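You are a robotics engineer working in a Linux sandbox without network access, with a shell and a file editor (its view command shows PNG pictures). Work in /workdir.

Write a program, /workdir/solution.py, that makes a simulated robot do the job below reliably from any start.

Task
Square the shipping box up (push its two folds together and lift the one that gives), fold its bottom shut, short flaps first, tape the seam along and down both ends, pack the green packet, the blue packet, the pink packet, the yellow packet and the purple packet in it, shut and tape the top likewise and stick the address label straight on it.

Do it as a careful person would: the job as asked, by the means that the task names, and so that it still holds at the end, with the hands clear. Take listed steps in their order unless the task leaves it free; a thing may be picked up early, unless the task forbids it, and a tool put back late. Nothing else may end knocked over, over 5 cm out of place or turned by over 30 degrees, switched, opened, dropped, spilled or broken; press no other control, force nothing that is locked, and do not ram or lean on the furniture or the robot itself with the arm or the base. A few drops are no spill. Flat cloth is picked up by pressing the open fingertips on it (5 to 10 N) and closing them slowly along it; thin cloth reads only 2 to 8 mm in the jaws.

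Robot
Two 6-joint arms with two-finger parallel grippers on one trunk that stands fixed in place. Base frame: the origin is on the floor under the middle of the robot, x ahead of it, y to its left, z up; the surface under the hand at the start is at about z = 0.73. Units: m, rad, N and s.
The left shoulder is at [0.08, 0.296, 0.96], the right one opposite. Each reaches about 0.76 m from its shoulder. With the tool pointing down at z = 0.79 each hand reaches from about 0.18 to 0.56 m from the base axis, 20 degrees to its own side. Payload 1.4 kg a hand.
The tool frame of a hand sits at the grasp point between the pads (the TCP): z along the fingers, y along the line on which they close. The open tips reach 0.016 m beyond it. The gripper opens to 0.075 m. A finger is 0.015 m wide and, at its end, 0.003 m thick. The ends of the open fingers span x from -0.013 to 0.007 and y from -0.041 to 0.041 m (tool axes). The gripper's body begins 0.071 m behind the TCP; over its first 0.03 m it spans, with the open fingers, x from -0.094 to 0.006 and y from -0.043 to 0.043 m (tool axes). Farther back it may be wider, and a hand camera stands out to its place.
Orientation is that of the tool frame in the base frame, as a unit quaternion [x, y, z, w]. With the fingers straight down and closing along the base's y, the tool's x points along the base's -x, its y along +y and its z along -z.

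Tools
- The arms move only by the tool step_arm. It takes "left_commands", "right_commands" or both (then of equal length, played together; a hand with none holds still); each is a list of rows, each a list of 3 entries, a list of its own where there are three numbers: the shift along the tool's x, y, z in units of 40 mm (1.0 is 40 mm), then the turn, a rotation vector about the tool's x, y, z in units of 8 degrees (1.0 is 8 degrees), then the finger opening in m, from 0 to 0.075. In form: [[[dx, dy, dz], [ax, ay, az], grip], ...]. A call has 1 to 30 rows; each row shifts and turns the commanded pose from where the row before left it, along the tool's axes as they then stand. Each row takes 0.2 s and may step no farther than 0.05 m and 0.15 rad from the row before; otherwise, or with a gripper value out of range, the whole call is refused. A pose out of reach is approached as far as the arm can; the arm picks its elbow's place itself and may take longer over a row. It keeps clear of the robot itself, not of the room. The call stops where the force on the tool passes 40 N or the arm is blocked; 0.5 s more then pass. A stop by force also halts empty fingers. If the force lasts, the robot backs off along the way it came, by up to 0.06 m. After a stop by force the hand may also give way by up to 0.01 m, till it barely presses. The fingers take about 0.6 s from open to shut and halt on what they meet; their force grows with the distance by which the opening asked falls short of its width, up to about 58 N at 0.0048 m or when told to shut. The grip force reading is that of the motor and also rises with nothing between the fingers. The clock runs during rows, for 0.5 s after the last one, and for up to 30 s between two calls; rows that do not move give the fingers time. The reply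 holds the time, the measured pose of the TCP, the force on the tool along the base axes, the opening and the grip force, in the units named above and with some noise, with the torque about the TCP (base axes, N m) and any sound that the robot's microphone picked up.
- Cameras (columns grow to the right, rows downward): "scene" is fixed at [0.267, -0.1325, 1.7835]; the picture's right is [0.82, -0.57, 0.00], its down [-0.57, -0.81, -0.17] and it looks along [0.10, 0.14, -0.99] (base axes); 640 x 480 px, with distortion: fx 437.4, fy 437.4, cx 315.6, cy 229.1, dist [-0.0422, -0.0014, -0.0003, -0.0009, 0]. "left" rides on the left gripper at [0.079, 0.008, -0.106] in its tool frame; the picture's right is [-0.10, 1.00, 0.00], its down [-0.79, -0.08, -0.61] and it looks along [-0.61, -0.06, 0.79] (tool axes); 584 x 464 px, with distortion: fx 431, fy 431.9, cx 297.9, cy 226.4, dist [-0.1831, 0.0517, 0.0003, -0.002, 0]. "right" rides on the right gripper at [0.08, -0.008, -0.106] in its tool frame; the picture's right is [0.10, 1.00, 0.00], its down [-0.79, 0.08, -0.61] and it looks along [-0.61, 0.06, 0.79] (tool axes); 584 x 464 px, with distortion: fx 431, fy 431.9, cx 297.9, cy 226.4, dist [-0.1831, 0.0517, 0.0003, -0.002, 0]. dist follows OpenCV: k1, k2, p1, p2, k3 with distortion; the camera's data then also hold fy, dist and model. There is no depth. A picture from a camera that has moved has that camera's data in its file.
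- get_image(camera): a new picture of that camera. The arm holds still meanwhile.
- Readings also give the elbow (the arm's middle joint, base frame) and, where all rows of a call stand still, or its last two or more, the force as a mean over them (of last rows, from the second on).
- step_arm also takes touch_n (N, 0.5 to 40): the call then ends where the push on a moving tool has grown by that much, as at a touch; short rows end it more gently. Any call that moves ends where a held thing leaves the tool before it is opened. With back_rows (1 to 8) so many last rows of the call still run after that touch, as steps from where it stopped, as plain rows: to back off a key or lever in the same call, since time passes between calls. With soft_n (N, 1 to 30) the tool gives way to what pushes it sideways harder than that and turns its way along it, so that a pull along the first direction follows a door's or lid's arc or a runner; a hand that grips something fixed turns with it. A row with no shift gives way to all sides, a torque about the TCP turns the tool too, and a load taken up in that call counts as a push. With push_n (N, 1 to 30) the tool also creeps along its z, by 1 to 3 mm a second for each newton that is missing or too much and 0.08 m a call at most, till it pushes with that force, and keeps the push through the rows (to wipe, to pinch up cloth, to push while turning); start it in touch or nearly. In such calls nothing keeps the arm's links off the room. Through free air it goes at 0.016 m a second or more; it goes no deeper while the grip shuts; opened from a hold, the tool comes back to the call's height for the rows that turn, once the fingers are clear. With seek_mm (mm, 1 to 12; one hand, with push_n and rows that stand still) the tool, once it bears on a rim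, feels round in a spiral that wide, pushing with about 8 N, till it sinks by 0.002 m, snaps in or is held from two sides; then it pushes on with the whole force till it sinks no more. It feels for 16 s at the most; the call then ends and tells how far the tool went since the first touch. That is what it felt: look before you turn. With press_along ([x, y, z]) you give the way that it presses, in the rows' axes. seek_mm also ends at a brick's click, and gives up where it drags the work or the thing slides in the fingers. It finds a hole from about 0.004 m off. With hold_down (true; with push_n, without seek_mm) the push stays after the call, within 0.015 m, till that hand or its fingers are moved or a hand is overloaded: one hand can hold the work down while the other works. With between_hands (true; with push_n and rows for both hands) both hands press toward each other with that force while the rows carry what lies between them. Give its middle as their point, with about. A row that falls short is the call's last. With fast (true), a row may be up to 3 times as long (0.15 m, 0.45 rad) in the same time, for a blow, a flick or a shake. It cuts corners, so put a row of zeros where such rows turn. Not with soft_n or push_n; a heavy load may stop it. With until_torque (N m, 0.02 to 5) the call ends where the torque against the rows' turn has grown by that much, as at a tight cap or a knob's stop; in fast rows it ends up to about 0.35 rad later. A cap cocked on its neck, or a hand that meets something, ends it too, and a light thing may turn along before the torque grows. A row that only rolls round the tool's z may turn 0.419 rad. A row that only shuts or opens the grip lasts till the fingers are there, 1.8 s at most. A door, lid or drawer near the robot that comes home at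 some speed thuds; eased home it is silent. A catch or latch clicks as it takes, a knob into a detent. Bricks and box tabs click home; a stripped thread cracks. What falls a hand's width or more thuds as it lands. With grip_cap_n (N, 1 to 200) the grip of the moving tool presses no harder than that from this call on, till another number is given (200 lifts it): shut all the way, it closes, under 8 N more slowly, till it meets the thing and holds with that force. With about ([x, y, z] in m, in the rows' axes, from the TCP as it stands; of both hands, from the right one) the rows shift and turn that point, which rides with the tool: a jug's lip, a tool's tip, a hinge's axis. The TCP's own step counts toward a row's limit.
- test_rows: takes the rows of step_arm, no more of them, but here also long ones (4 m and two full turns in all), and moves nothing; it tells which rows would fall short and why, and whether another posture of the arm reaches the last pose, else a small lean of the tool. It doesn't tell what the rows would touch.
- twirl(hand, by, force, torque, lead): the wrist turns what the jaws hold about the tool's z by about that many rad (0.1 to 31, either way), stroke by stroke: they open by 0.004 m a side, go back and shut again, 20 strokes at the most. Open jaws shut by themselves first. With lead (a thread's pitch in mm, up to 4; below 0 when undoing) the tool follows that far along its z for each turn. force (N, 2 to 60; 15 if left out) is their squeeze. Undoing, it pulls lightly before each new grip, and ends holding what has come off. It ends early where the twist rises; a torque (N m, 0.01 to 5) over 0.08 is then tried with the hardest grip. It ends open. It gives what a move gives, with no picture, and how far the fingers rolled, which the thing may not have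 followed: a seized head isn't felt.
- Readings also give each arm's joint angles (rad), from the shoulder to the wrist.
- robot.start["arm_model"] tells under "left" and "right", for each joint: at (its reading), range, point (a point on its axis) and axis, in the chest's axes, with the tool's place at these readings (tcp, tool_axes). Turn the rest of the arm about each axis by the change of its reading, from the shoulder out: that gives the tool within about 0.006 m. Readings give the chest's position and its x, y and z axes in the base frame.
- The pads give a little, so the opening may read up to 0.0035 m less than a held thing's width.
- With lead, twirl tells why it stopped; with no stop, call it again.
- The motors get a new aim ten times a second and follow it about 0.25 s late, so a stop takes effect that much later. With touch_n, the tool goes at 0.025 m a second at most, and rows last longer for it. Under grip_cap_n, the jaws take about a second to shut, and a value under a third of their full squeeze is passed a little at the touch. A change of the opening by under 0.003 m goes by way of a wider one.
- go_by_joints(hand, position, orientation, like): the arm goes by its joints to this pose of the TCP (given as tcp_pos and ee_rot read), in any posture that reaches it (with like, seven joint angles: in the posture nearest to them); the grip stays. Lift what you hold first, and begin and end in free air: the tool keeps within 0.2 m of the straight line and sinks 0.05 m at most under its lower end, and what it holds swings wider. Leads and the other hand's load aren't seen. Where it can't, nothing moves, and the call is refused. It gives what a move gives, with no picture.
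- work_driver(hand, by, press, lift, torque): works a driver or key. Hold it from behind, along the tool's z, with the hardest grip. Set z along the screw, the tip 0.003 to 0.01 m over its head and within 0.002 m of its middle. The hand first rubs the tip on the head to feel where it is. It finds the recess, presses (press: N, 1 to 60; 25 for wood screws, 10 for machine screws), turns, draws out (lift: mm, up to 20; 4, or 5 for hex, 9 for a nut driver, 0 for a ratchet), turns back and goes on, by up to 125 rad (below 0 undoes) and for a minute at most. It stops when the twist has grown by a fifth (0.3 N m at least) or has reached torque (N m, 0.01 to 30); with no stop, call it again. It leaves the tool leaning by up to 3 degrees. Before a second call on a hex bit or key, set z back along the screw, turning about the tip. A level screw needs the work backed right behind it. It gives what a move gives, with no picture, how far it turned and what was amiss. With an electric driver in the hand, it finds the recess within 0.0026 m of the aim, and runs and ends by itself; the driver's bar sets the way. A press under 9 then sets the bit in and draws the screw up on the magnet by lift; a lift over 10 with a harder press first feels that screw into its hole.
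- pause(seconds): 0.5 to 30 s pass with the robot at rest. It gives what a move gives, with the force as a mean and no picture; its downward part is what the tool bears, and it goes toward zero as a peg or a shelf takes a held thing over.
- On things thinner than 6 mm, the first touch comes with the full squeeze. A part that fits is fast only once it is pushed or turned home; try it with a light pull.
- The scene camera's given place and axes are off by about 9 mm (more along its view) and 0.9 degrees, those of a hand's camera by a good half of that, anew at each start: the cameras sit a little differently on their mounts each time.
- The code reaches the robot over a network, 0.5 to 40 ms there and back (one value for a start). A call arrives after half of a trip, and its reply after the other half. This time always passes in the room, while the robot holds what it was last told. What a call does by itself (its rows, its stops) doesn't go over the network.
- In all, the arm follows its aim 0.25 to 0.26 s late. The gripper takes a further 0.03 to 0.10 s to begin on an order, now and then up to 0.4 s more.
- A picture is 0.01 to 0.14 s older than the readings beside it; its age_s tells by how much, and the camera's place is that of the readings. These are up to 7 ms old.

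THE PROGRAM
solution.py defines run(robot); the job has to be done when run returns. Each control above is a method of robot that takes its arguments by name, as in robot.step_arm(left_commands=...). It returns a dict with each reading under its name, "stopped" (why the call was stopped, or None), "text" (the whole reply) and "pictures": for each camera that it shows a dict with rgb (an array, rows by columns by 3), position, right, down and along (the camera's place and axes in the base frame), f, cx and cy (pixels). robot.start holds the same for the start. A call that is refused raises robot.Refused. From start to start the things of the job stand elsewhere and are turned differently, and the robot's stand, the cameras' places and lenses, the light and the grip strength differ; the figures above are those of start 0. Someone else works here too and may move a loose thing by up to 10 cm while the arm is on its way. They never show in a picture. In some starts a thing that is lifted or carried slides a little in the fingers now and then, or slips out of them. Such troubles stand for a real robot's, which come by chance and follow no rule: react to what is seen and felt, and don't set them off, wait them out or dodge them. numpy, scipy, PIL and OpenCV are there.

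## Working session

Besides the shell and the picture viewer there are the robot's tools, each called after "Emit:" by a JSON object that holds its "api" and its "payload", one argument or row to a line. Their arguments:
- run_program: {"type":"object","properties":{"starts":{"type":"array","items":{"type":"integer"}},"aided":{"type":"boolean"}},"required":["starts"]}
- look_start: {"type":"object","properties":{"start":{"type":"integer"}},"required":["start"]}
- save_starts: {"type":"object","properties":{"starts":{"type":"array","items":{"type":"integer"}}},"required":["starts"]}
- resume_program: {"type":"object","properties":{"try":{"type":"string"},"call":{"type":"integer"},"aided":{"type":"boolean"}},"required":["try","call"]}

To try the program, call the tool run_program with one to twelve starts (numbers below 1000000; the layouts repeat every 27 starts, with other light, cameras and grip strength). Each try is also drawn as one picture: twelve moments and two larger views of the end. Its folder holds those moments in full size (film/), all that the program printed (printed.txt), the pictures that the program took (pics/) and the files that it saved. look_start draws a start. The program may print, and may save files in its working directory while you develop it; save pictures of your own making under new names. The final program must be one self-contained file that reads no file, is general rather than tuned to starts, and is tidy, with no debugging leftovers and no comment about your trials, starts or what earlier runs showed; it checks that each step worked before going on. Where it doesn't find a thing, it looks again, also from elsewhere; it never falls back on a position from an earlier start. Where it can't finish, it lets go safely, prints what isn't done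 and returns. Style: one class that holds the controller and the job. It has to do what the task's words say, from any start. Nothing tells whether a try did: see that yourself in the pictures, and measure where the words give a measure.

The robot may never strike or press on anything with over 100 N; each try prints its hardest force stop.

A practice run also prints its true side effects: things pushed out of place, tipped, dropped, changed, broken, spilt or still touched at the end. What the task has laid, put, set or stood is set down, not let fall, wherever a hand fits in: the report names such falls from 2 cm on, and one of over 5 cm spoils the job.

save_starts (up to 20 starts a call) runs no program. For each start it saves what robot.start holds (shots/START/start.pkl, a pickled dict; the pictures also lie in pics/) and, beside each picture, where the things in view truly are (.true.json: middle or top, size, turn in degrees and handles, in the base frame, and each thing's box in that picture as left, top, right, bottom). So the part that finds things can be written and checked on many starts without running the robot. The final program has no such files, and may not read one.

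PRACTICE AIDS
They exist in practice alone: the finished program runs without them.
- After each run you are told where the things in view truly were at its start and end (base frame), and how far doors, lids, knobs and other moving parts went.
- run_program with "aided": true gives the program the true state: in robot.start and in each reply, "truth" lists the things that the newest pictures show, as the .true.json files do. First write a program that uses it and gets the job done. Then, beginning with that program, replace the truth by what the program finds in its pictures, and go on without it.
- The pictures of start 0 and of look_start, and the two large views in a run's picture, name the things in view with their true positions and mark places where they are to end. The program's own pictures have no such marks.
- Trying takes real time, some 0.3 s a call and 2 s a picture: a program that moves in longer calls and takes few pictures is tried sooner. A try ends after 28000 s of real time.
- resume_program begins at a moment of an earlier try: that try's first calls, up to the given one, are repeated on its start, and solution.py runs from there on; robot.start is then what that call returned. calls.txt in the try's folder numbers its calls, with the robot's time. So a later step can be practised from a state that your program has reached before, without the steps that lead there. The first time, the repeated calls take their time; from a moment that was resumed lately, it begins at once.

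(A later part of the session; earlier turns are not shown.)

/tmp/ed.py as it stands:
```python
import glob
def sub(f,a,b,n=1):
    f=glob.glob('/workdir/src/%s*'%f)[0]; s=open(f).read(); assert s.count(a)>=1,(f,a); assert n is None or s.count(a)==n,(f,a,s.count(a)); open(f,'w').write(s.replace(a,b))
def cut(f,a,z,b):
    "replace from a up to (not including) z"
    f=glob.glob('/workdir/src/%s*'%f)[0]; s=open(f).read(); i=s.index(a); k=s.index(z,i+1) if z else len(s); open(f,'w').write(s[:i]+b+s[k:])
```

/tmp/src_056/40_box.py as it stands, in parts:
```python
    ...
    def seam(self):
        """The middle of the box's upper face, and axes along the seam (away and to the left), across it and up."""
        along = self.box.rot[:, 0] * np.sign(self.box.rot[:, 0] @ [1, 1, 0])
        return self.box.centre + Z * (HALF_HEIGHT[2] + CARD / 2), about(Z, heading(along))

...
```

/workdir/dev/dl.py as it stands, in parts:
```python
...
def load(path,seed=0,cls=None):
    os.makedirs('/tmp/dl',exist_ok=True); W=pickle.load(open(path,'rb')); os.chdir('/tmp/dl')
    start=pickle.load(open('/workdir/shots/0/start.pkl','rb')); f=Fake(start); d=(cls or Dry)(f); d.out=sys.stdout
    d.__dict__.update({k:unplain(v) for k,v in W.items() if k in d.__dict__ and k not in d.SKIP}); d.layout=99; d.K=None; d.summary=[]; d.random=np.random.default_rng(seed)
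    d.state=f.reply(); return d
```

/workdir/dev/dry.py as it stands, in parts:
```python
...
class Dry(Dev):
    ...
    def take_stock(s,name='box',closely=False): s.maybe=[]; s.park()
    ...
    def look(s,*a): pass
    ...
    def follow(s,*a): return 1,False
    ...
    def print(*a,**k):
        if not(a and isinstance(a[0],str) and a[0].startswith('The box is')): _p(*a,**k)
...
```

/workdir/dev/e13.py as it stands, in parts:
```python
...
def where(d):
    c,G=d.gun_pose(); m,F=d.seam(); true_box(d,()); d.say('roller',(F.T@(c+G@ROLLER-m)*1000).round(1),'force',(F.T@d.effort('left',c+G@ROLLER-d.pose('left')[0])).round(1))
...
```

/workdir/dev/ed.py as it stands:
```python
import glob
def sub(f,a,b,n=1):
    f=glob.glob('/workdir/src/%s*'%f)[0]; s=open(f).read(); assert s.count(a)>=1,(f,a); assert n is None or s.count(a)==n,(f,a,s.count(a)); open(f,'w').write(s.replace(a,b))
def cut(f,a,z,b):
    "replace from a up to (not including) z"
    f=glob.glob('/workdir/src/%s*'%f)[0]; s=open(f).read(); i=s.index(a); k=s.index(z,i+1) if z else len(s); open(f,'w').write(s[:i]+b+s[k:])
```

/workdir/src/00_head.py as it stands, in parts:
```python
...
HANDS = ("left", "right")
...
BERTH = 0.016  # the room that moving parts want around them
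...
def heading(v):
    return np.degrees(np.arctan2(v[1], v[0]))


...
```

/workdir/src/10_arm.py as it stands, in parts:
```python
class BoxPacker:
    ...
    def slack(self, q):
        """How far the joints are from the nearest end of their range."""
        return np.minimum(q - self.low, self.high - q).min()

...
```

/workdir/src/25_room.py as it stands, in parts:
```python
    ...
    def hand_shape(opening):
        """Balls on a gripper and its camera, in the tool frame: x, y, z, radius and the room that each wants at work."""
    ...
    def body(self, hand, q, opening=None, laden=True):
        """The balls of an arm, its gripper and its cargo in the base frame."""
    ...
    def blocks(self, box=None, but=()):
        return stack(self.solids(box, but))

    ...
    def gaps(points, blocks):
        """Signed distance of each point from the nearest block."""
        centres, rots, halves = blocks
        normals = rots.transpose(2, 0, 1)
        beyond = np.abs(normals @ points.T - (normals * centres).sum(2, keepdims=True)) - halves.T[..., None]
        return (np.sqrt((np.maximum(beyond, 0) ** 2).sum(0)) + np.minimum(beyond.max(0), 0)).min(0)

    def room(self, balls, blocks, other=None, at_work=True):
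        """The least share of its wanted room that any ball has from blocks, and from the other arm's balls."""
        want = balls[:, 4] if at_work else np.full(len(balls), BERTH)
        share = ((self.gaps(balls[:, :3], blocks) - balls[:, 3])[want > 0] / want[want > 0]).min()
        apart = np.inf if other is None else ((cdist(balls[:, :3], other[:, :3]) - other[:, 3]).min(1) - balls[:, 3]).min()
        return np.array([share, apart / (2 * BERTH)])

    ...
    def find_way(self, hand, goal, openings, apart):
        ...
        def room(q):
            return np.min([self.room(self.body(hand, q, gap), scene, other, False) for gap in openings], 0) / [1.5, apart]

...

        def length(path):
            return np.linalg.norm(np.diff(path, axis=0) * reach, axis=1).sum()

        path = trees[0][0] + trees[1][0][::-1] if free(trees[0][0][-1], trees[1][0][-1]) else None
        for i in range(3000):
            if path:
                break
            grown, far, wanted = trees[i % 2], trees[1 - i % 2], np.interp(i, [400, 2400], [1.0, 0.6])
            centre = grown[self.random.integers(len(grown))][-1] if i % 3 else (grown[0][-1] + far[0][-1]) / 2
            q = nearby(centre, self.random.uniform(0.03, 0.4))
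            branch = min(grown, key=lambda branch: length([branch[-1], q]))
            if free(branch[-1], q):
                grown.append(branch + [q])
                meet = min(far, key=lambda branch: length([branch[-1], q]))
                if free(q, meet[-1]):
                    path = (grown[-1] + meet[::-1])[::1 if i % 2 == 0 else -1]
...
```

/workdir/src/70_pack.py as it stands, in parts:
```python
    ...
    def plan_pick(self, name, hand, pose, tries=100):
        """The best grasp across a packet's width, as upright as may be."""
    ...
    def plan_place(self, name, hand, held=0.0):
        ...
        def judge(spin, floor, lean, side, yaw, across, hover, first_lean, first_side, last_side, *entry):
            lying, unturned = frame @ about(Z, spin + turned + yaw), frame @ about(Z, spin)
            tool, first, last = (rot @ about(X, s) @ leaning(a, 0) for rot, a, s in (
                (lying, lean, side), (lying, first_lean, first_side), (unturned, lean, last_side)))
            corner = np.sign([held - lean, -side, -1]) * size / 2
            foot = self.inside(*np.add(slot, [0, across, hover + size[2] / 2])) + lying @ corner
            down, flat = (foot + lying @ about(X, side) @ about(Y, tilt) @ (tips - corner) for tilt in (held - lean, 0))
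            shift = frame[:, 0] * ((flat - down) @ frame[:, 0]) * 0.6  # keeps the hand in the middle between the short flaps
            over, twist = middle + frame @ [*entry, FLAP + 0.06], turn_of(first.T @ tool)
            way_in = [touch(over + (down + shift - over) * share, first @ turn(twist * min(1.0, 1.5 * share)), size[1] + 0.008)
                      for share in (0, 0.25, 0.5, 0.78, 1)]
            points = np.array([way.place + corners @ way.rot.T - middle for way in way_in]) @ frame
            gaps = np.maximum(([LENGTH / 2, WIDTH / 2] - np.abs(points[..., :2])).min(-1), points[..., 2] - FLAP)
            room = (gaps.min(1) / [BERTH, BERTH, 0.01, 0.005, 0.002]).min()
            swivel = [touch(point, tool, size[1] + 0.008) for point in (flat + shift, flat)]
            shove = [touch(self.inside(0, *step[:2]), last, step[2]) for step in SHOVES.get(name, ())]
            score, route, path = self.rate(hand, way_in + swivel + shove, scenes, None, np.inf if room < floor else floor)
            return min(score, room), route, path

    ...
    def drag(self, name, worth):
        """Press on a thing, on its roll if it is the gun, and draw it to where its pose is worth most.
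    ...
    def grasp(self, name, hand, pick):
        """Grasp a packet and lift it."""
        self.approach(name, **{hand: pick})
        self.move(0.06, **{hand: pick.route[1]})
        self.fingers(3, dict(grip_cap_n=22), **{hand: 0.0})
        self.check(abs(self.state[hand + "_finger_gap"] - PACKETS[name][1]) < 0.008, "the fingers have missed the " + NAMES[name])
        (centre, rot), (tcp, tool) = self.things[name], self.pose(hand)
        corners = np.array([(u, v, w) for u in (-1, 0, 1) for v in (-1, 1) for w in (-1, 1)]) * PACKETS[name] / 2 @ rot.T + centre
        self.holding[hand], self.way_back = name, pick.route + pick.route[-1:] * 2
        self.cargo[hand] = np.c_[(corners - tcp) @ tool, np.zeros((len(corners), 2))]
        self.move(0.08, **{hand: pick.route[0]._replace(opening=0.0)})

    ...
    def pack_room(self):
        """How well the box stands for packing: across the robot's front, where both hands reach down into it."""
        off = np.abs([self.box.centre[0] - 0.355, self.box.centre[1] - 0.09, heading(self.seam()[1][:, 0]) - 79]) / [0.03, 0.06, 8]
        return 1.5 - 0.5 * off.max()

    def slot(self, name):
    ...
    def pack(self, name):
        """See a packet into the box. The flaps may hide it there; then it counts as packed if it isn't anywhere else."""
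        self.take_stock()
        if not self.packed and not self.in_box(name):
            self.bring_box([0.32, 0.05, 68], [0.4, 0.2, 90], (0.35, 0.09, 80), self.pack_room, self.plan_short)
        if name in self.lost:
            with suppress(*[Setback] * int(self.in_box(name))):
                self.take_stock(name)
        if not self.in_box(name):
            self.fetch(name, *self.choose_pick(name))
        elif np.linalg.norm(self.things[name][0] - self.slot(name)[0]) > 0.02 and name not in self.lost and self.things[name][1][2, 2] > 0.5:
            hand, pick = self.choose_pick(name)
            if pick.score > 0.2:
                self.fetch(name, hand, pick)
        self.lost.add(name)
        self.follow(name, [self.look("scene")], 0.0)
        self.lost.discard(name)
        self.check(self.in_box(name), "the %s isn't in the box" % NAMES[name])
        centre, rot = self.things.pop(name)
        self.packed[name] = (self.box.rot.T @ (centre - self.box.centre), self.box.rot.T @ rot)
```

```bash
cd /workdir; cat > dev/e11.py <<'EOF'
exec(open('/workdir/dev/ed.py').read())
sub('70','np.zeros((len(corners), 2))]','np.full((len(corners), 2), [0.012, 0.0])]')
sub('25','/ [1.5, apart]','/ [2.0, apart]')
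sub('25','np.interp(i, [400, 2400], [1.0, 0.6])','np.interp(i, [200, 2400], [1.0, 0.5])')
sub('70','FLAP + 0.06]','FLAP + 0.07]')
sub('70','''        return 1.5 - 0.5 * off.max()
''','''        return min(1.5 - 0.5 * off.max(), (self.box.centre[0] - self.edge - 0.06) / BERTH)
''')
sub('70','[0.4, 0.2, 90], (0.35, 0.09, 80)','[0.41, 0.2, 90], (0.36, 0.09, 80)')
sub('70','''        self.lost.add(name)
        self.follow(name, [self.look("scene")], 0.0)
''','''        self.take_stock()
        self.lost.add(name)
        self.follow(name, [self.look("scene")], 0.0)
''')
EOF
python3 dev/e11.py; cat dev/dry.py | head -60; cat src/10_arm.py
```

```text
#!/usr/bin/env python3
"""dry.py [-v] layouts... : the whole job with an ideal fake robot and no perception; worlds from dev/worlds/N.pkl"""
import sys,os,pickle,glob,time
os.environ['OMP_NUM_THREADS']=os.environ['OPENBLAS_NUM_THREADS']='1'
import numpy as np
exec(compile(''.join(open(f).read() for f in sorted(glob.glob('/workdir/src/*.py')))+open('/workdir/dev/harness.py').read(),'sol','exec'))
DRY=True; SEE='see=1' in sys.argv
class Fake:
    class Refused(Exception): pass
    def __init__(s,start): s.start=start; s.t=0
    def reply(s):
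        d=DEV[0]; r=dict(s.start,text='',stopped=None,clock=s.t,heard='rip, rip, rip'+', snap'*any(f.name=='cut_tape' for f in traceback.extract_stack()))
        for h in HANDS: r[h+'_joint angles']=list(np.insert(d.goal[h],2,0)); r[h+'_finger_gap']=max(d.grip[h],0.02*(d.holding[h] not in(None,'label')))
        return r
    def step_arm(s,**k):
        s.t+=0.5+0.2*max(len(k.get(h+'_commands',[])) for h in HANDS); return s.reply()
    def pause(s,seconds): s.t+=seconds; return s.reply()
    def get_image(s,camera):
        d=DEV[0]; v=dict(zip(('place','rot'),d.camera_pose(camera)),name=camera); img=np.full((480,640,3) if camera=='scene' else (464,584,3),150,np.uint8)
        items=[('box',b) for b in d.panels(d.box)]+[(n,b) for n,(c,R) in d.packed.items() for b in placed(SOLIDS[n],d.box.centre+d.box.rot@c,d.box.rot@R)]
        items+=[(n,b) for n,p in d.things.items() if n not in d.holding.values() and n not in GONE for b in placed(OUTLINES[n],*(MOVED.get(n) or p))]
        faces=[]
        for n,(c,R,h) in items:
            col=np.array([240,240,240.]) if n=='label' else 130*np.exp(1.5*np.array([HUES[n][0],0,HUES[n][1]]))
            for ax in range(3):
                for sg in(1,-1):
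                    P=c+(CORNERS[CORNERS[:,ax]==sg]*h)@R.T
                    if sg*R[:,ax]@(v['place']-P[0])>0: faces.append((P[:,2].max()+(n=='label')*0.002,P,col*(0.8+0.2*abs(R[2,ax]))))
        for _,P,col in sorted(faces,key=lambda f:f[0]):
            px=d.project(v,P)
            if (px!=-99).all(): cv2.fillConvexPoly(img,cv2.convexHull((px*8).astype(np.int32)),np.clip(col,0,255).tolist(),cv2.LINE_AA,3)
        return dict(pictures={camera:dict(rgb=img)},text='')
MOVED={}; GONE=set()
class Seeing(Dev):
    def mark(s,n): Dev.mark(s,'%d_%s'%(s.layout,n))
    def check(s,c,t):
        if not c and not any(w in t for w in('missed','roller','feeder')): raise Setback(t)
    def effort(s,*a): return 7*Z
class Dry(Dev):
    def effort(s,*a): return 7*Z
    def take_stock(s,name='box',closely=False): s.maybe=[]; s.park()
    def confirm(s,*a): pass
    def look(s,*a): pass
    def sight_gun(s,t): return 0
    def follow(s,*a): return 1,False
    def locate(s,*a): return Sighting(False,0,1,None)
    def mark(s,n): Dev.mark(s,'%d_%s'%(s.layout,n))
    def check(s,c,t):
        if not c and not any(w in t for w in('missed','roller')): raise Setback(t)
def dry(i,first=1,seed=0):
    os.makedirs('/tmp/dry',exist_ok=True); os.chdir('/tmp/dry')
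    start=pickle.load(open('/workdir/shots/0/start.pkl','rb')); f=Fake(start); d=(Seeing if SEE else Dry)(f); d.out=open('log%d.txt'%i,'w')
    W=pickle.load(open(f'/workdir/dev/worlds/{i}.pkl' if first==1 else f'ck_{i}_{first:02d}.pkl','rb'))
    d.__dict__.update({k:unplain(v) for k,v in W.items() if k in d.__dict__ and k not in d.SKIP}); d.fixed=list(FIXED)+d.fixed[2:] if first==1 else d.fixed; d.layout=i; d.resumed=first; d.done=0; d.K=None; d.summary=[]; d.random=np.random.default_rng(seed)
    d.grey={n:np.float32([0,0,np.log(155)]) for n in d.lens}
    d.state=f.reply(); t=time.process_time()
    try: d.work()
    except KeyboardInterrupt: pass
    except Exception: print(traceback.format_exc())
    d.mark('end')
class BoxPacker:
    """Controller and job. Poses are true poses in a frame level with the table; joints are as the motors read them."""

    def __init__(self, robot):
        self.robot = robot
        self.state = robot.start
        self.base = (np.array(self.state["chest axes"]).T, np.array(self.state["chest position"]))
        self.low, self.high = np.array(self.state["arm_model"]["left"]["range"])[JOINTS].T
        self.low[2] = 0.46  # short of the straight elbow
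        self.offset = {hand: np.zeros(6) for hand in HANDS}
        self.aim = {hand: self.joints(hand) for hand in HANDS}
        self.goal = dict(self.aim)
        self.lead = {hand: np.zeros(6) for hand in HANDS}
        self.push = {hand: np.zeros(6) for hand in HANDS}
        self.grip = dict.fromkeys(HANDS, OPEN)
        self.adrift = set()  # arms whose aim is known only roughly
        self.sounds = []
        self.holding = dict.fromkeys(HANDS)  # the name of what a hand carries, its mass and centre, and balls on it
        self.load = dict.fromkeys(HANDS)
        self.cargo = {hand: np.zeros((0, 5)) for hand in HANDS}
        self.way_back = self.gun_hold = self.gun_home = None
        self.hold_down = None  # the waypoint at which the right hand keeps the long flaps shut
        self.veer = 0.0  # by how much the gun turns from the seam toward its far end, to stay in reach
        self.fixed, self.edge = list(FIXED), None
        self.box, self.maybe = None, []  # the state in which the box is expected, and others in which it may be
        self.springy = False  # whether only a hand keeps the long flaps shut
        self.things, self.packed, self.lost = {}, {}, set()  # poses on the table and in the box, and names without one
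        self.alarms = 0  # how many times in a row things have seemed to be moved
        self.random = np.random.default_rng(0)
        self.roominess = np.zeros(20)  # at the waypoints of the routes last rated; the tightest is looked at first
        self.mount, self.lens, self.grey = {}, {}, {}
        for name, picture in self.state["pictures"].items():
            place = np.array(picture["position"])
            rot = Rotation.from_matrix(np.column_stack([picture[k] for k in ("right", "down", "along")])).as_matrix()
            if name in HANDS:
                tcp, tool = self.forward(name, self.joints(name))[:2]
                place, rot = tool.T @ (place - tcp), tool.T @ rot
            self.mount[name] = (place, rot)
            self.lens[name] = (np.array([[picture["f"], 0, picture["cx"]], [0, picture["fy"], picture["cy"]], [0, 0, 1]]),
                               np.array(picture["dist"], float))

    # ---------------------------------------------------------------- kinematics (for one posture or a stack)

    def forward(self, hand, q):
        """TCP, tool axes, and a point and the direction of each joint's axis."""
        side, (chest, origin) = SIDE[hand], self.base
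        plane = chest @ spun(2, -side * q[..., 0])
        links = plane[..., None, :, :] @ spun(1, np.cumsum(q[..., 1:4], -1))
        tool = links[..., 2, :, :] @ spun(0, side * (np.pi / 2 - q[..., 4])) @ spun(2, -side * q[..., 5])
        points, spins = np.zeros(q.shape + (3,)), np.empty(q.shape + (3,))
        points[..., 0, :] = origin + chest @ (ARM_ROOT * [1, side, 1])
        points[..., 1, :] = plane[..., 0] * SHOULDER
        points[..., 2:5, :] = (links @ LINKS[:, :, None])[..., 0]
        points = np.cumsum(points, -2)
        spins[..., 0, :], spins[..., 1:4, :] = -side * chest[:, 2], plane[..., None, :, 1]
        spins[..., 4, :], spins[..., 5, :] = -side * links[..., 2, :, 0], -side * tool[..., 2]
        return points[..., 5, :] + tool @ WRIST_TO_TCP, tool, points, spins

    def sag(self, hand, q):
        """How far the links lie from the motors' readings under their own weight and the load."""
        tcp, rot, points, spins = self.forward(hand, q)
        mass, centre = self.load[hand] or (0.0, np.zeros(3))
        masses = np.array([0.0, 1.3, 0.9, 0.45, 0.35, 0.75 + mass])
        last = tcp + rot @ (0.75 * np.array([-0.035, 0, -0.095]) + mass * centre) / masses[5]
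        centres = np.concatenate([(points[..., :5, :] + points[..., 1:, :]) / 2, last[..., None, :]], -2)
        beyond = np.triu(np.ones((6, 6))) * masses
        lever = beyond @ centres - beyond.sum(1)[:, None] * points
        torque = 9.81 * (spins[..., 1] * lever[..., 0] - spins[..., 0] * lever[..., 1]) * [0, 1, 1, 1, 1, 1]
        return np.radians(torque * [0, 0.04, 0.04, 0.25, 0.25, 0.25] + 0.15 * np.tanh(torque / 0.05))

    def true_joints(self, hand, q):
        return q + self.offset[hand] + self.sag(hand, q)

    def pose_at(self, hand, q):
        return self.forward(hand, self.true_joints(hand, q))[:2]

    def joints(self, hand):
        return np.array(self.state[hand + "_joint angles"])[JOINTS]

    def pose(self, hand):
        """Where the hand truly is."""
        return self.pose_at(hand, self.joints(hand))

    def target(self, hand):
        """Where the hand was last sent."""
        return self.pose_at(hand, self.goal[hand])

    def inverse(self, hand, place, rot, least_bend=-np.inf):
        """Elbow-up joint readings for a pose; they leave their range the more, the farther it is out of reach."""
        side, (chest, origin) = SIDE[hand], self.base
        wrist = (place - rot @ WRIST_TO_TCP - origin) @ chest - ARM_ROOT * [1, side, 1]
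        yaw = np.arctan2(wrist[..., 1], wrist[..., 0])
        tool = spun(2, -yaw) @ chest.T @ rot
        pitch = np.arctan2(-tool[..., 2, 2], tool[..., 0, 2]) + np.pi / 2
        out = np.hypot(wrist[..., 0], wrist[..., 1]) - SHOULDER - LINKS[2, 2] * np.sin(pitch)
        up = wrist[..., 2] - LINKS[2, 2] * np.cos(pitch)
        upper, fore = np.linalg.norm(LINKS[:2], axis=1)
        stretch = (out ** 2 + up ** 2 - upper ** 2 - fore ** 2) / (2 * upper * fore)
        bend = np.maximum(np.arccos(np.clip(stretch, -1, 1)) - np.maximum(stretch - 1, 0), least_bend)
        shoulder = np.arctan2(out, up) - np.arctan2(fore * np.sin(bend), upper + fore * np.cos(bend))
        elbow = bend - np.arctan2(LINKS[1, 0], LINKS[1, 2])
        q = np.stack([-side * yaw, shoulder, elbow, pitch - shoulder - elbow, np.arccos(np.clip(-side * tool[..., 1, 2], -1, 1)),
                      -side * np.arctan2(tool[..., 1, 0], tool[..., 1, 1])], -1)
        return q - self.offset[hand] - self.sag(hand, q)

    def slack(self, q):
        """How far the joints are from the nearest end of their range."""
        return np.minimum(q - self.low, self.high - q).min()

    def posture(self, hand, place, rot):
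        """Joint readings for a pose, or for one close to it if it is just out of reach."""
        q = np.clip(self.inverse(hand, place, rot, 0.26 + self.offset[hand][2]), self.low + 0.03, self.high - 0.03)
        self.check(self.rows_between(self.pose_at(hand, q), (place, rot), 0.06) < 1, "a pose is out of the %s arm's reach" % hand)
        return q
```

```bash
cd /workdir; (time python3 dev/dry.py 10 20 22 1 2>&1 | tail -30)
```

```text
Still running in the background as job /tmp/bash_jobs.1000/7524dcbf8146 (pid 9707).
```

```bash
cat /tmp/bash_jobs.1000/7524dcbf8146/stdout /tmp/bash_jobs.1000/7524dcbf8146/stderr | cut -c1-900
```

```text
10 step 7 376s cpu 99 low: place=0.53 #136 SETBACK the pink packet is out of reach drag < choose_pick < pack
20 step 15 675s cpu 196 low: place=0.51 place=0.46 spot=0.44 fold_long=0.45
22 step 15 687s cpu 204 low: place=0.40 place=0.59 place=0.34
 1 step 15 672s cpu 213 low: place=0.54 place=0.38 spot=0.57 fold_long=0.57

real	11m57.904s
user	11m44.076s
sys	0m8.350s
```

```bash
cd /workdir; grep -E "SETBACK|STEP|APPROACH|SPOT|PLACE" /tmp/dry/log10.txt | cut -c1-200 | tail -40; cat dev/dl.py
```

```text
#0 STEP 1 squaring the box t=0 cpu=0
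#0 APPROACH take_gun gun left 1.00 [ 20.66   0.51   0.03 -27.96]
#10 APPROACH slide_flat box left 1.00 [-0.03 -0.04 15.    0.    0.  ] right 1.00 [-0.03 -0.28 15.   20.    0.  ]
#17 APPROACH open_box box left 1.05  right 1.50 
#29 SPOT roll_box 0.96 [ 0.385  0.151 90.054] room 1.19 {'right': 1.0, 'left': 0.96} 1.0s
#29 APPROACH carry_box box right 1.00 [ 0.  0. 20.] left 0.96 [103.16 -35.53 -42.  ]
#36 STEP 2 sealing the bottom t=100 cpu=16
#36 APPROACH fold_short box right 1.00 [174.28   6.33  49.86  58.18  18.92  14.87 -10.38  -5.33] left 1.00 [132.25  40.    51.1   60.    18.46 -30.08 -19.4  -13.83]
#43 SPOT bring_box 0.78 [ 0.382  0.059 30.386] room 1.00 {'right': 0.81, 'left': 0.78, 'hold': 1.0} 22.1s
#43 APPROACH steer box right 1.00 [ -0.01 -52.73]
#50 APPROACH fold_long box right 0.81 [ 0.08 52.41 43.77 69.88 20.26] left 0.78 [120.86 -25.04  57.82  34.77  25.31  16.4   39.78 -16.06]
#58 APPROACH take_gun gun left 1.50 
#81 STEP 3 laying the tape gun down t=237 cpu=55
#89 STEP 4 turning the box over t=258 cpu=55
#89 SPOT roll_box 1.00 [  0.39   0.16 107.  ] room 1.48 {'left': 1.0, 'right': 1.0} 0.9s
#89 APPROACH carry_box box left 1.00 [-93.71  -0.18  32.  ] right 1.00 [-20.88  31.52   9.11]
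#96 SPOT roll_box 1.00 [  0.385   0.113 114.591] room 1.17 {'right': 1.0, 'left': 1.0} 1.4s
#96 APPROACH carry_box box right 1.00 [81.7  -3.2  18.65] left 1.00 [150.79  28.45  21.28]
#103 STEP 5 packing the green packet t=308 cpu=69
#103 SPOT bring_box 0.88 [ 0.392  0.094 80.013] room 0.88 {'right': 1.0, 'left': 1.0} 0.7s
#103 APPROACH steer box left 1.00 [0. 0.]
#110 PLACE green left held 0 0.57 [ 3.581  1.531  1.001 -0.001  0.005 -2.275 14.766 10.744 -0.012  0.037]
#110 PLACE green right held 0 -0.11 [ 15.214   1.084  -0.166   0.001   0.002  20.922 -40.     -1.949  -0.029  -0.026]
#110 PLACE green left held 44 0.53 [ 1.344  3.159  0.469 -0.     0.002 14.58  40.    11.424 -0.011 -0.034]
#110 APPROACH grasp green left 0.86 [44.39 -1.61 -0.14]
#123 STEP 6 packing the blue packet t=350 cpu=79
#123 PLACE blue left held 0 0.87 [  0.027 -25.132   0.313  -0.      0.      2.931 -35.918  -7.495  -0.002   0.001]
#123 PLACE blue right held 0 0.46 [  3.817 -21.013  -0.723   0.008   0.001  23.003 -21.782  -6.952   0.012  -0.03 ]
#123 PLACE blue left held -12 0.84 [ -0.186 -24.344  -1.035   0.001   0.001 -10.623 -40.     -7.414   0.016  -0.008]
#123 APPROACH grasp blue left 0.78 [-11.56  13.3  -12.  ]
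#136 STEP 7 packing the pink packet t=376 cpu=88
#136 PLACE pink left held 0 0.90 [ 0.54   5.69   4.175 -0.001  0.008 -9.868 17.226  0.229 -0.003 -0.   ]
#136 PLACE pink right held 0 0.52 [ 3.916 -4.39  -1.24   0.002  0.014 39.871 20.47  12.    -0.03   0.03 ]
#136 SETBACK the pink packet is out of reach drag < choose_pick < pack
# exec me: d=load(layout, step) gives a dry Dev at a checkpoint
import sys; _a=sys.argv; sys.argv=['x']; __name__='dl'
exec(open('/workdir/dev/dry.py').read()); sys.argv=_a
def load(path,seed=0,cls=None):
    os.makedirs('/tmp/dl',exist_ok=True); W=pickle.load(open(path,'rb')); os.chdir('/tmp/dl')
    start=pickle.load(open('/workdir/shots/0/start.pkl','rb')); f=Fake(start); d=(cls or Dry)(f); d.out=sys.stdout
    d.__dict__.update({k:unplain(v) for k,v in W.items() if k in d.__dict__ and k not in d.SKIP}); d.layout=99; d.K=None; d.summary=[]; d.random=np.random.default_rng(seed)
    d.state=f.reply(); return d
```

```bash
cd /workdir; cat > /tmp/t1.py <<'EOF'
exec(open('/workdir/dev/dl.py').read())
d=load('/tmp/dry/ck_10_07.pkl')
print('edge',d.edge,'box',d.box.centre,heading(d.seam()[1][:,0]))
for n,(c,R) in d.things.items(): print(n,c,heading(R[:,0]))
print(d.fixed[-2])
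for h in HANDS: 
    p=d.plan_pick('pink',h,d.things['pink']); print(h,p.score,p.values)
import matplotlib
EOF
python3 /tmp/t1.py; ls dev; grep -n "pink" runs/057_start10/log.txt | grep -E "APPROACH|PLACE|SETBACK" | head
```

```text
edge 0.31633333333333324 box [0.392 0.094 0.782] 80.01328103451625
pink [ 0.761 -0.199  0.742] 50.0
yellow [ 0.658 -0.013  0.744] -122.0
purple [ 0.479 -0.19   0.742] -159.0
label [ 0.579 -0.197  0.805] 3.0000000000000004
gun [0.513 0.638 0.759] -27.988328490563312
(array([0.884, 0.1  , 0.876]), array([[ 0.866,  0.   ,  0.5  ],
       [ 0.   ,  1.   ,  0.   ],
       [-0.5  ,  0.   ,  0.866]]), array([0.003, 0.33 , 0.17 ]))
left -19.645541089682972 [-35. -18.  12.]
right -3.098495217190317 [-35.      2.297  12.   ]
ba.py
ba2.py
cal.pkl
core.py
dl.py
dry.py
e1.py
e10.py
e11.py
e12.py
e13.py
e14.py
e15.py
e16.py
e17.py
e18.py
e19.py
e2.py
e20.py
e21.py
e3.py
e30.py
e4.py
e5.py
e6.py
e7.py
e8.py
e9.py
e_cal.py
ed.py
fitk.py
gunfit.py
harness.py
harness_old.py
kin.py
lg.sh
lib.py
mk.py
mk.sh
mkcal.py
mkworlds.py
mont.py
plot.py
recs.py
refind.py
slips.py
t_a.py
t_anchor.py
t_b.py
t_c.py
t_cal.py
t_fit2.py
t_fric.py
t_g.py
t_label.py
t_pack.py
t_pick.py
t_place.py
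t_poses.py
t_short.py
t_tape.py
t_tape2.py
tapes.py
tour27.pkl
tour28.pkl
tour32.pkl
tour34.pkl
tour37.pkl
tour42.pkl
tour47.pkl
tour48.pkl
tour52.pkl
tours.py
views16.pkl
views2.pkl
views7.pkl
views9.pkl
worlds
x1.py
x2.py
x3.pyTraceback (most recent call last):
  File "/tmp/t1.py", line 8, in <module>
    import matplotlib
ModuleNotFoundError: No module named 'matplotlib'
```

View /workdir/shots/10/pics/000_scene.png

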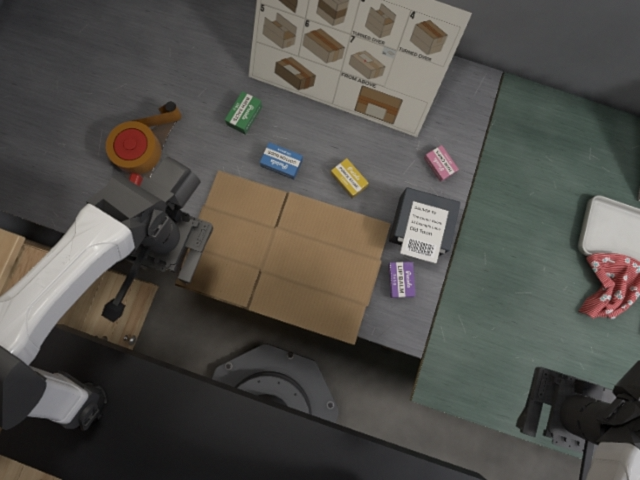

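```bash
cd /workdir; cat > /tmp/t1.py <<'EOF'
exec(open('/workdir/dev/dl.py').read())
d=load('/tmp/dry/ck_10_07.pkl')
oc=d.choose
def ch(hand,make,*a,**k):
    r=oc(hand,make,*a,**k)
    if len(r.values)==6 and hand=='right':
        sc=d.blocks()
        print(hand,make.args[0],'%.2f'%r.score,r.values,'slack %.2f'%(d.slack(r.path)/0.12),[round(float(d.room(d.body(hand,q,0.0),sc)[0]),2) for q in r.path])
    return r
d.choose=ch
try: d.drag('pink',lambda pose: max(d.plan_pick('pink', hand, pose, tries=24).score for hand in HANDS))
except Setback as e: print(e)
EOF
python3 /tmp/t1.py
```

```text
right [-0.085 -0.147  0.   ] 0.24 [ -0.01   -0.002 101.796  -4.877  42.078  26.45 ] slack 1.30 [1.05, 0.5, 0.38, 0.67, 3.13, 3.13, 3.56]
right [-0.04  0.    0.  ] -0.14 [-0.    -0.    87.661  2.625 45.407 33.245] slack 0.21 [1.51, 0.14, 0.01, 0.14, -0.02, -0.02, 1.94]
right [-0.021 -0.118  0.   ] 0.02 [ -0.004  -0.001 109.952   6.895  43.82   48.024] slack 0.72 [1.2, 0.32, 0.19, 0.49, 1.09, 1.09, 2.59]
right [-0.06   0.104  0.   ] -0.74 [ -0.001  -0.003 -98.671 -13.317  58.736  58.129] slack 0.11 [-0.1, -0.4, -0.4, -0.48, -0.15, -0.15, 0.83]
right [-0.06  -0.104  0.   ] 0.02 [ -0.012  -0.004 106.421   7.561  43.302  46.466] slack 0.38 [1.19, 0.38, 0.25, 0.61, 1.19, 1.19, 2.64]
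right [-0.02  -0.035  0.   ] -0.34 [   0.011    0.    -122.476    5.425   49.458   43.781] slack 0.03 [1.05, 0.0, 0.0, -0.13, -0.04, -0.04, 0.7]
right [-0.031 -0.026  0.   ] -0.03 [ -0.015   0.003 -42.193  35.623  58.874  46.544] slack 0.25 [0.3, 0.3, 0.3, 0.25, 0.43, 0.43, 1.99]
right [-0.038 -0.014  0.   ] -0.25 [-0.003 -0.003 84.6    0.943 46.15  33.868] slack 0.97 [1.42, 0.05, -0.08, 0.04, -0.09, -0.09, 1.87]
right [-0.014 -0.079  0.   ] 0.06 [  0.006   0.002 108.008  -6.031  43.436  38.455] slack 0.51 [0.97, 0.35, 0.22, 0.51, 0.34, 0.34, 1.39]
right [-0.04   0.069  0.   ] -0.76 [  -0.005    0.003 -109.909   14.957   42.058   34.704] slack -0.38 [0.91, -0.41, -0.41, -0.61, -0.18, -0.18, 1.78]
right [-0.031  0.026  0.   ] -0.58 [ 0.002 -0.003 56.299 21.294 53.607 42.311] slack -0.18 [0.55, 0.08, 0.08, -0.3, -0.37, -0.37, 0.88]
right [-0.03  -0.167  0.   ] 0.26 [-0.013  0.002 51.093  3.132 40.857 47.004] slack 1.06 [1.16, 0.47, 0.47, 1.55, 1.7, 1.7, 2.94]
#136 APPROACH drag pink right 0.26 [-0.01  0.   51.09  3.13 40.86 47.  ]
```

```bash
cd /workdir; cat > /tmp/t1.py <<'EOF'
exec(open('/workdir/dev/dl.py').read())
d=load('/tmp/dry/ck_10_07.pkl')
oc=d.choose
def ch(hand,make,*a,**k):
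    if len(a[0])==6 and hand=='right':
        sc=d.blocks()
        for sh in ([0,0.08,0],[-0.027,0.075,0],[-0.04,0.11,0],[-0.06,0.104,0],[-0.085,0.147,0],[0,-0.04,0]):
          for tries in (250,1500):
            k['tries']=tries
            r=oc(hand,partial(make.func,np.array(sh,float)),*a,**k)
            print(hand,sh,tries,'%.2f'%r.score,r.values,'slack %.2f'%(d.slack(r.path)/0.12),[round(float(d.room(d.body(hand,q,0.0),sc)[0]),2) for q in r.path],[int(np.argmin(np.where(b[:,4]>0,(d.gaps(b[:,:3],sc)-b[:,3])/np.maximum(b[:,4],1e-9),9))) for b in [d.body(hand,q,0.0) for q in r.path]])
        raise KeyboardInterrupt
    return oc(hand,make,*a,**k)
d.choose=ch
try: d.drag('pink',lambda pose: 0)
except KeyboardInterrupt: pass
print(np.c_[np.arange(len(d.hand_shape(0.0))),d.hand_shape(0.0)][::4])
EOF
python3 /tmp/t1.py; python3 - <<'EOF'
import json,glob
for i in range(27):
    T=json.load(open(glob.glob(f'/workdir/shots/{i}/pics/*scene.true.json')[0]))
    T=T if isinstance(T,list) else T.get('things',T)
    o=[]
    for t in T:
        if 'packet' in t['name'] or 'label'==t['name'][-5:]: o.append('%s %.2f,%.2f'%(t['name'][:2],*t['centre'][:2]))
    print(i,'  '.join(o))
EOF
```

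```text
right [0, 0.08, 0] 250 -0.11 [ 0.014 -0.004 76.649 16.77  52.187 55.763] slack 0.36 [0.74, 0.18, 0.18, 0.27, 0.36, 0.36, 0.46] [73, 73, 73, 73, 73, 73, 73]
right [0, 0.08, 0] 1500 0.08 [ -0.015  -0.003 115.869   3.05   42.017  42.779] slack 0.36 [0.99, 0.38, 0.38, 0.34, 0.29, 0.29, 1.05] [82, 72, 72, 103, 113, 113, 112]
right [-0.027, 0.075, 0] 250 -0.13 [ 0.015  0.    78.795  2.249 47.197 42.188] slack 0.71 [1.32, 0.21, 0.21, 0.08, 0.08, 0.08, 0.89] [93, 93, 93, 103, 112, 112, 112]
right [-0.027, 0.075, 0] 1500 -0.12 [  0.009   0.001 -88.683  15.943  44.759  44.561] slack 0.48 [0.6, 0.15, 0.07, 0.09, 0.07, 0.07, 0.63] [120, 120, 121, 101, 80, 80, 80]
right [-0.04, 0.11, 0] 250 -0.43 [  0.004   0.002 -81.302   5.183  47.526  45.912] slack 0.78 [0.99, -0.11, -0.23, -0.17, 1.34, 1.34, 2.32] [110, 81, 81, 80, 146, 146, 81]
right [-0.04, 0.11, 0] 1500 -0.25 [  0.01    0.    113.493  15.036  50.369  41.164] slack 0.09 [0.94, 0.0, 0.0, -0.03, -0.05, -0.05, 1.04] [73, 73, 73, 93, 92, 92, 92]
right [-0.06, 0.104, 0] 250 -0.58 [   0.003    0.    -124.773  -12.134   58.174   53.54 ] slack -0.26 [-0.02, -0.35, -0.35, -0.19, 0.4, 0.4, 1.52] [81, 81, 81, 80, 146, 146, 166]
right [-0.06, 0.104, 0] 1500 -0.43 [  0.013   0.002 130.288   4.653  47.125  34.727] slack 0.36 [1.34, 0.15, 0.15, -0.23, -0.22, -0.22, 1.74] [73, 73, 73, 72, 112, 112, 112]
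right [-0.085, 0.147, 0] 250 -0.46 [ -0.003   0.002 114.949  -2.117  42.613  28.608] slack 0.37 [1.13, 0.45, 0.32, -0.34, 0.43, 0.43, 2.39] [92, 93, 93, 112, 112, 112, 112]
right [-0.085, 0.147, 0] 1500 -0.03 [  0.015  -0.    -60.215   3.494  50.811  43.249] slack 0.26 [0.91, 0.19, 0.19, 0.2, 1.14, 1.14, 2.34] [101, 101, 101, 81, 166, 166, 166]
right [0, -0.04, 0] 250 -0.15 [   0.004    0.002 -116.61     9.494   45.215   44.504] slack 0.79 [0.74, 0.16, 0.03, 0.07, 0.1, 0.1, 0.63] [110, 111, 111, 111, 121, 121, 120]
right [0, -0.04, 0] 1500 0.23 [ -0.005  -0.001 119.925   0.245  41.801  42.059] slack 0.80 [1.19, 0.54, 0.42, 0.4, 0.39, 0.39, 1.16] [92, 93, 93, 83, 73, 73, 82]
[[  0.      0.005   0.      0.015   0.     -0.001]
 [  4.     -0.006   0.      0.015   0.     -0.001]
 [  8.      0.005   0.      0.005   0.      0.001]
 [ 12.     -0.015   0.      0.005   0.      0.001]
 [ 16.      0.005   0.     -0.005   0.      0.002]
 [ 20.     -0.024   0.     -0.005   0.      0.002]
 [ 24.      0.005   0.     -0.02    0.      0.005]
 [ 28.     -0.016   0.     -0.02    0.      0.005]
 [ 32.     -0.038   0.     -0.02    0.      0.005]
 [ 36.      0.005   0.     -0.04    0.      0.008]
 [ 40.     -0.017   0.     -0.04    0.      0.008]
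 [ 44.     -0.038   0.     -0.04    0.      0.008]
 [ 48.     -0.06    0.     -0.04    0.      0.008]
 [ 52.      0.005   0.     -0.055   0.      0.011]
 [ 56.     -0.019   0.     -0.055   0.      0.011]
 [ 60.     -0.044   0.     -0.055   0.      0.011]
 [ 64.     -0.068   0.     -0.055   0.      0.011]
 [ 68.     -0.092   0.     -0.055   0.      0.011]
 [ 72.      0.006  -0.047  -0.064   0.      0.012]
 [ 76.      0.006   0.     -0.064   0.      0.012]
 [ 80.      0.006   0.047  -0.064   0.      0.012]
 [ 84.     -0.019  -0.024  -0.064   0.      0.012]
 [ 88.     -0.019   0.024  -0.064   0.      0.012]
 [ 92.     -0.044  -0.047  -0.064   0.      0.012]
 [ 96.     -0.044   0.     -0.064   0.      0.012]
 [100.     -0.044   0.047  -0.064   0.      0.012]
 [104.     -0.069  -0.024  -0.064   0.      0.012]
 [108.     -0.069   0.024  -0.064   0.      0.012]
 [112.     -0.094  -0.047  -0.064   0.      0.012]
 [116.     -0.094   0.     -0.064   0.      0.012]
 [120.     -0.094   0.047  -0.064   0.      0.012]
 [124.      0.06   -0.025  -0.145   0.      0.016]
 [128.      0.06    0.025  -0.1     0.      0.016]
 [132.      0.08   -0.025  -0.122   0.      0.016]
 [136.      0.08    0.     -0.145   0.      0.016]
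 [140.      0.1    -0.025  -0.1     0.      0.016]
 [144.      0.1     0.     -0.122   0.      0.016]
 [148.      0.1     0.025  -0.145   0.      0.016]
 [152.     -0.045   0.     -0.11    0.032   0.016]
 [156.     -0.045   0.     -0.2     0.032   0.016]]
0 gr 0.63,0.30  bl 0.65,0.19  pi 0.62,0.09  ye 0.65,-0.03  pu 0.33,-0.14  ad 0.47,-0.12
1 gr 0.57,0.22  bl 0.58,0.11  pi 0.60,0.03  ye 0.56,-0.12  pu 0.22,-0.17  ad 0.43,-0.20
2 gr 0.68,0.34  bl 0.68,0.22  pi 0.64,-0.16  ye 0.66,-0.05  pu 0.40,-0.13  ad 0.52,-0.13
3 gr 0.61,0.32  bl 0.61,0.20  pi 0.64,0.06  ye 0.62,-0.13  pu 0.36,-0.15  ad 0.48,-0.15
4 gr 0.66,0.25  bl 0.66,0.15  pi 0.62,-0.16  ye 0.66,0.02  pu 0.36,-0.20  ad 0.47,-0.18
5 gr 0.57,0.38  bl 0.58,0.26  pi 0.56,0.16  ye 0.58,0.02  pu 0.28,-0.06  ad 0.41,-0.10
6 gr 0.60,0.33  bl 0.63,0.21  pi 0.64,0.06  ye 0.67,-0.11  pu 0.39,-0.15  ad 0.49,-0.14
7 gr 0.55,0.24  bl 0.51,0.14  pi 0.54,0.00  ye 0.54,-0.09  pu 0.22,-0.17  ad 0.37,-0.19
8 gr 0.61,0.27  bl 0.61,0.15  pi 0.61,-0.04  ye 0.64,-0.13  pu 0.38,-0.23  ad 0.48,-0.20
9 gr 0.61,0.27  bl 0.61,0.15  pi 0.65,0.03  ye 0.65,-0.13  pu 0.39,-0.20  ad 0.48,-0.20
10 gr 0.73,0.27  bl 0.65,0.14  pi 0.76,-0.20  ye 0.66,-0.01  pu 0.48,-0.19  ad 0.58,-0.20
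11 gr 0.61,0.27  bl 0.60,0.17  pi 0.66,0.05  ye 0.38,-0.23  pu 0.28,-0.24  ad 0.48,-0.20
12 gr 0.66,0.27  bl 0.66,0.15  pi 0.66,0.04  ye 0.68,-0.06  pu 0.36,-0.16  ad 0.53,-0.20
13 gr 0.61,0.37  bl 0.61,0.25  pi 0.64,0.13  ye 0.62,0.04  pu 0.34,-0.15  ad 0.48,-0.10
14 gr 0.62,0.26  bl 0.59,0.13  pi 0.64,-0.03  ye 0.65,-0.13  pu 0.37,-0.19  ad 0.49,-0.17
15 gr 0.64,0.27  bl 0.63,0.13  pi 0.59,0.01  ye 0.63,-0.10  pu 0.35,-0.13  ad 0.47,-0.19
16 gr 0.61,0.32  bl 0.61,0.20  pi 0.63,0.08  ye 0.65,-0.11  pu 0.29,-0.14  ad 0.48,-0.15
17 gr 0.68,0.26  bl 0.69,0.15  pi 0.65,0.04  ye 0.67,-0.07  pu 0.39,-0.19  ad 0.51,-0.17
18 gr 0.61,0.32  bl 0.65,0.02  pi 0.65,0.10  ye 0.63,-0.14  pu 0.32,-0.16  ad 0.48,-0.15
19 gr 0.69,0.37  bl 0.69,0.16  pi 0.64,0.06  ye 0.66,-0.05  pu 0.41,-0.12  ad 0.52,-0.10
20 gr 0.69,0.31  bl 0.68,0.19  pi 0.66,0.09  ye 0.69,-0.02  pu 0.37,-0.11  ad 0.53,-0.15
21 gr 0.58,0.38  bl 0.57,0.23  pi 0.60,0.14  ye 0.48,-0.07  pu 0.24,-0.10  ad 0.34,-0.08
22 gr 0.68,0.28  bl 0.69,0.17  pi 0.67,0.07  ye 0.70,-0.08  pu 0.42,-0.20  ad 0.52,-0.19
23 gr 0.57,0.34  bl 0.61,0.16  pi 0.61,0.05  ye 0.56,-0.04  pu 0.26,-0.11  ad 0.43,-0.15
24 gr 0.66,0.34  bl 0.65,0.21  pi 0.70,-0.02  ye 0.68,0.12  pu 0.39,-0.10  ad 0.52,-0.09
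25 gr 0.61,0.26  bl 0.65,0.14  pi 0.64,0.05  ye 0.63,-0.15  pu 0.35,-0.20  ad 0.46,-0.17
26 gr 0.61,0.27  bl 0.62,0.16  pi 0.61,0.05  ye 0.65,-0.10  pu 0.37,-0.19  ad 0.48,-0.20
```

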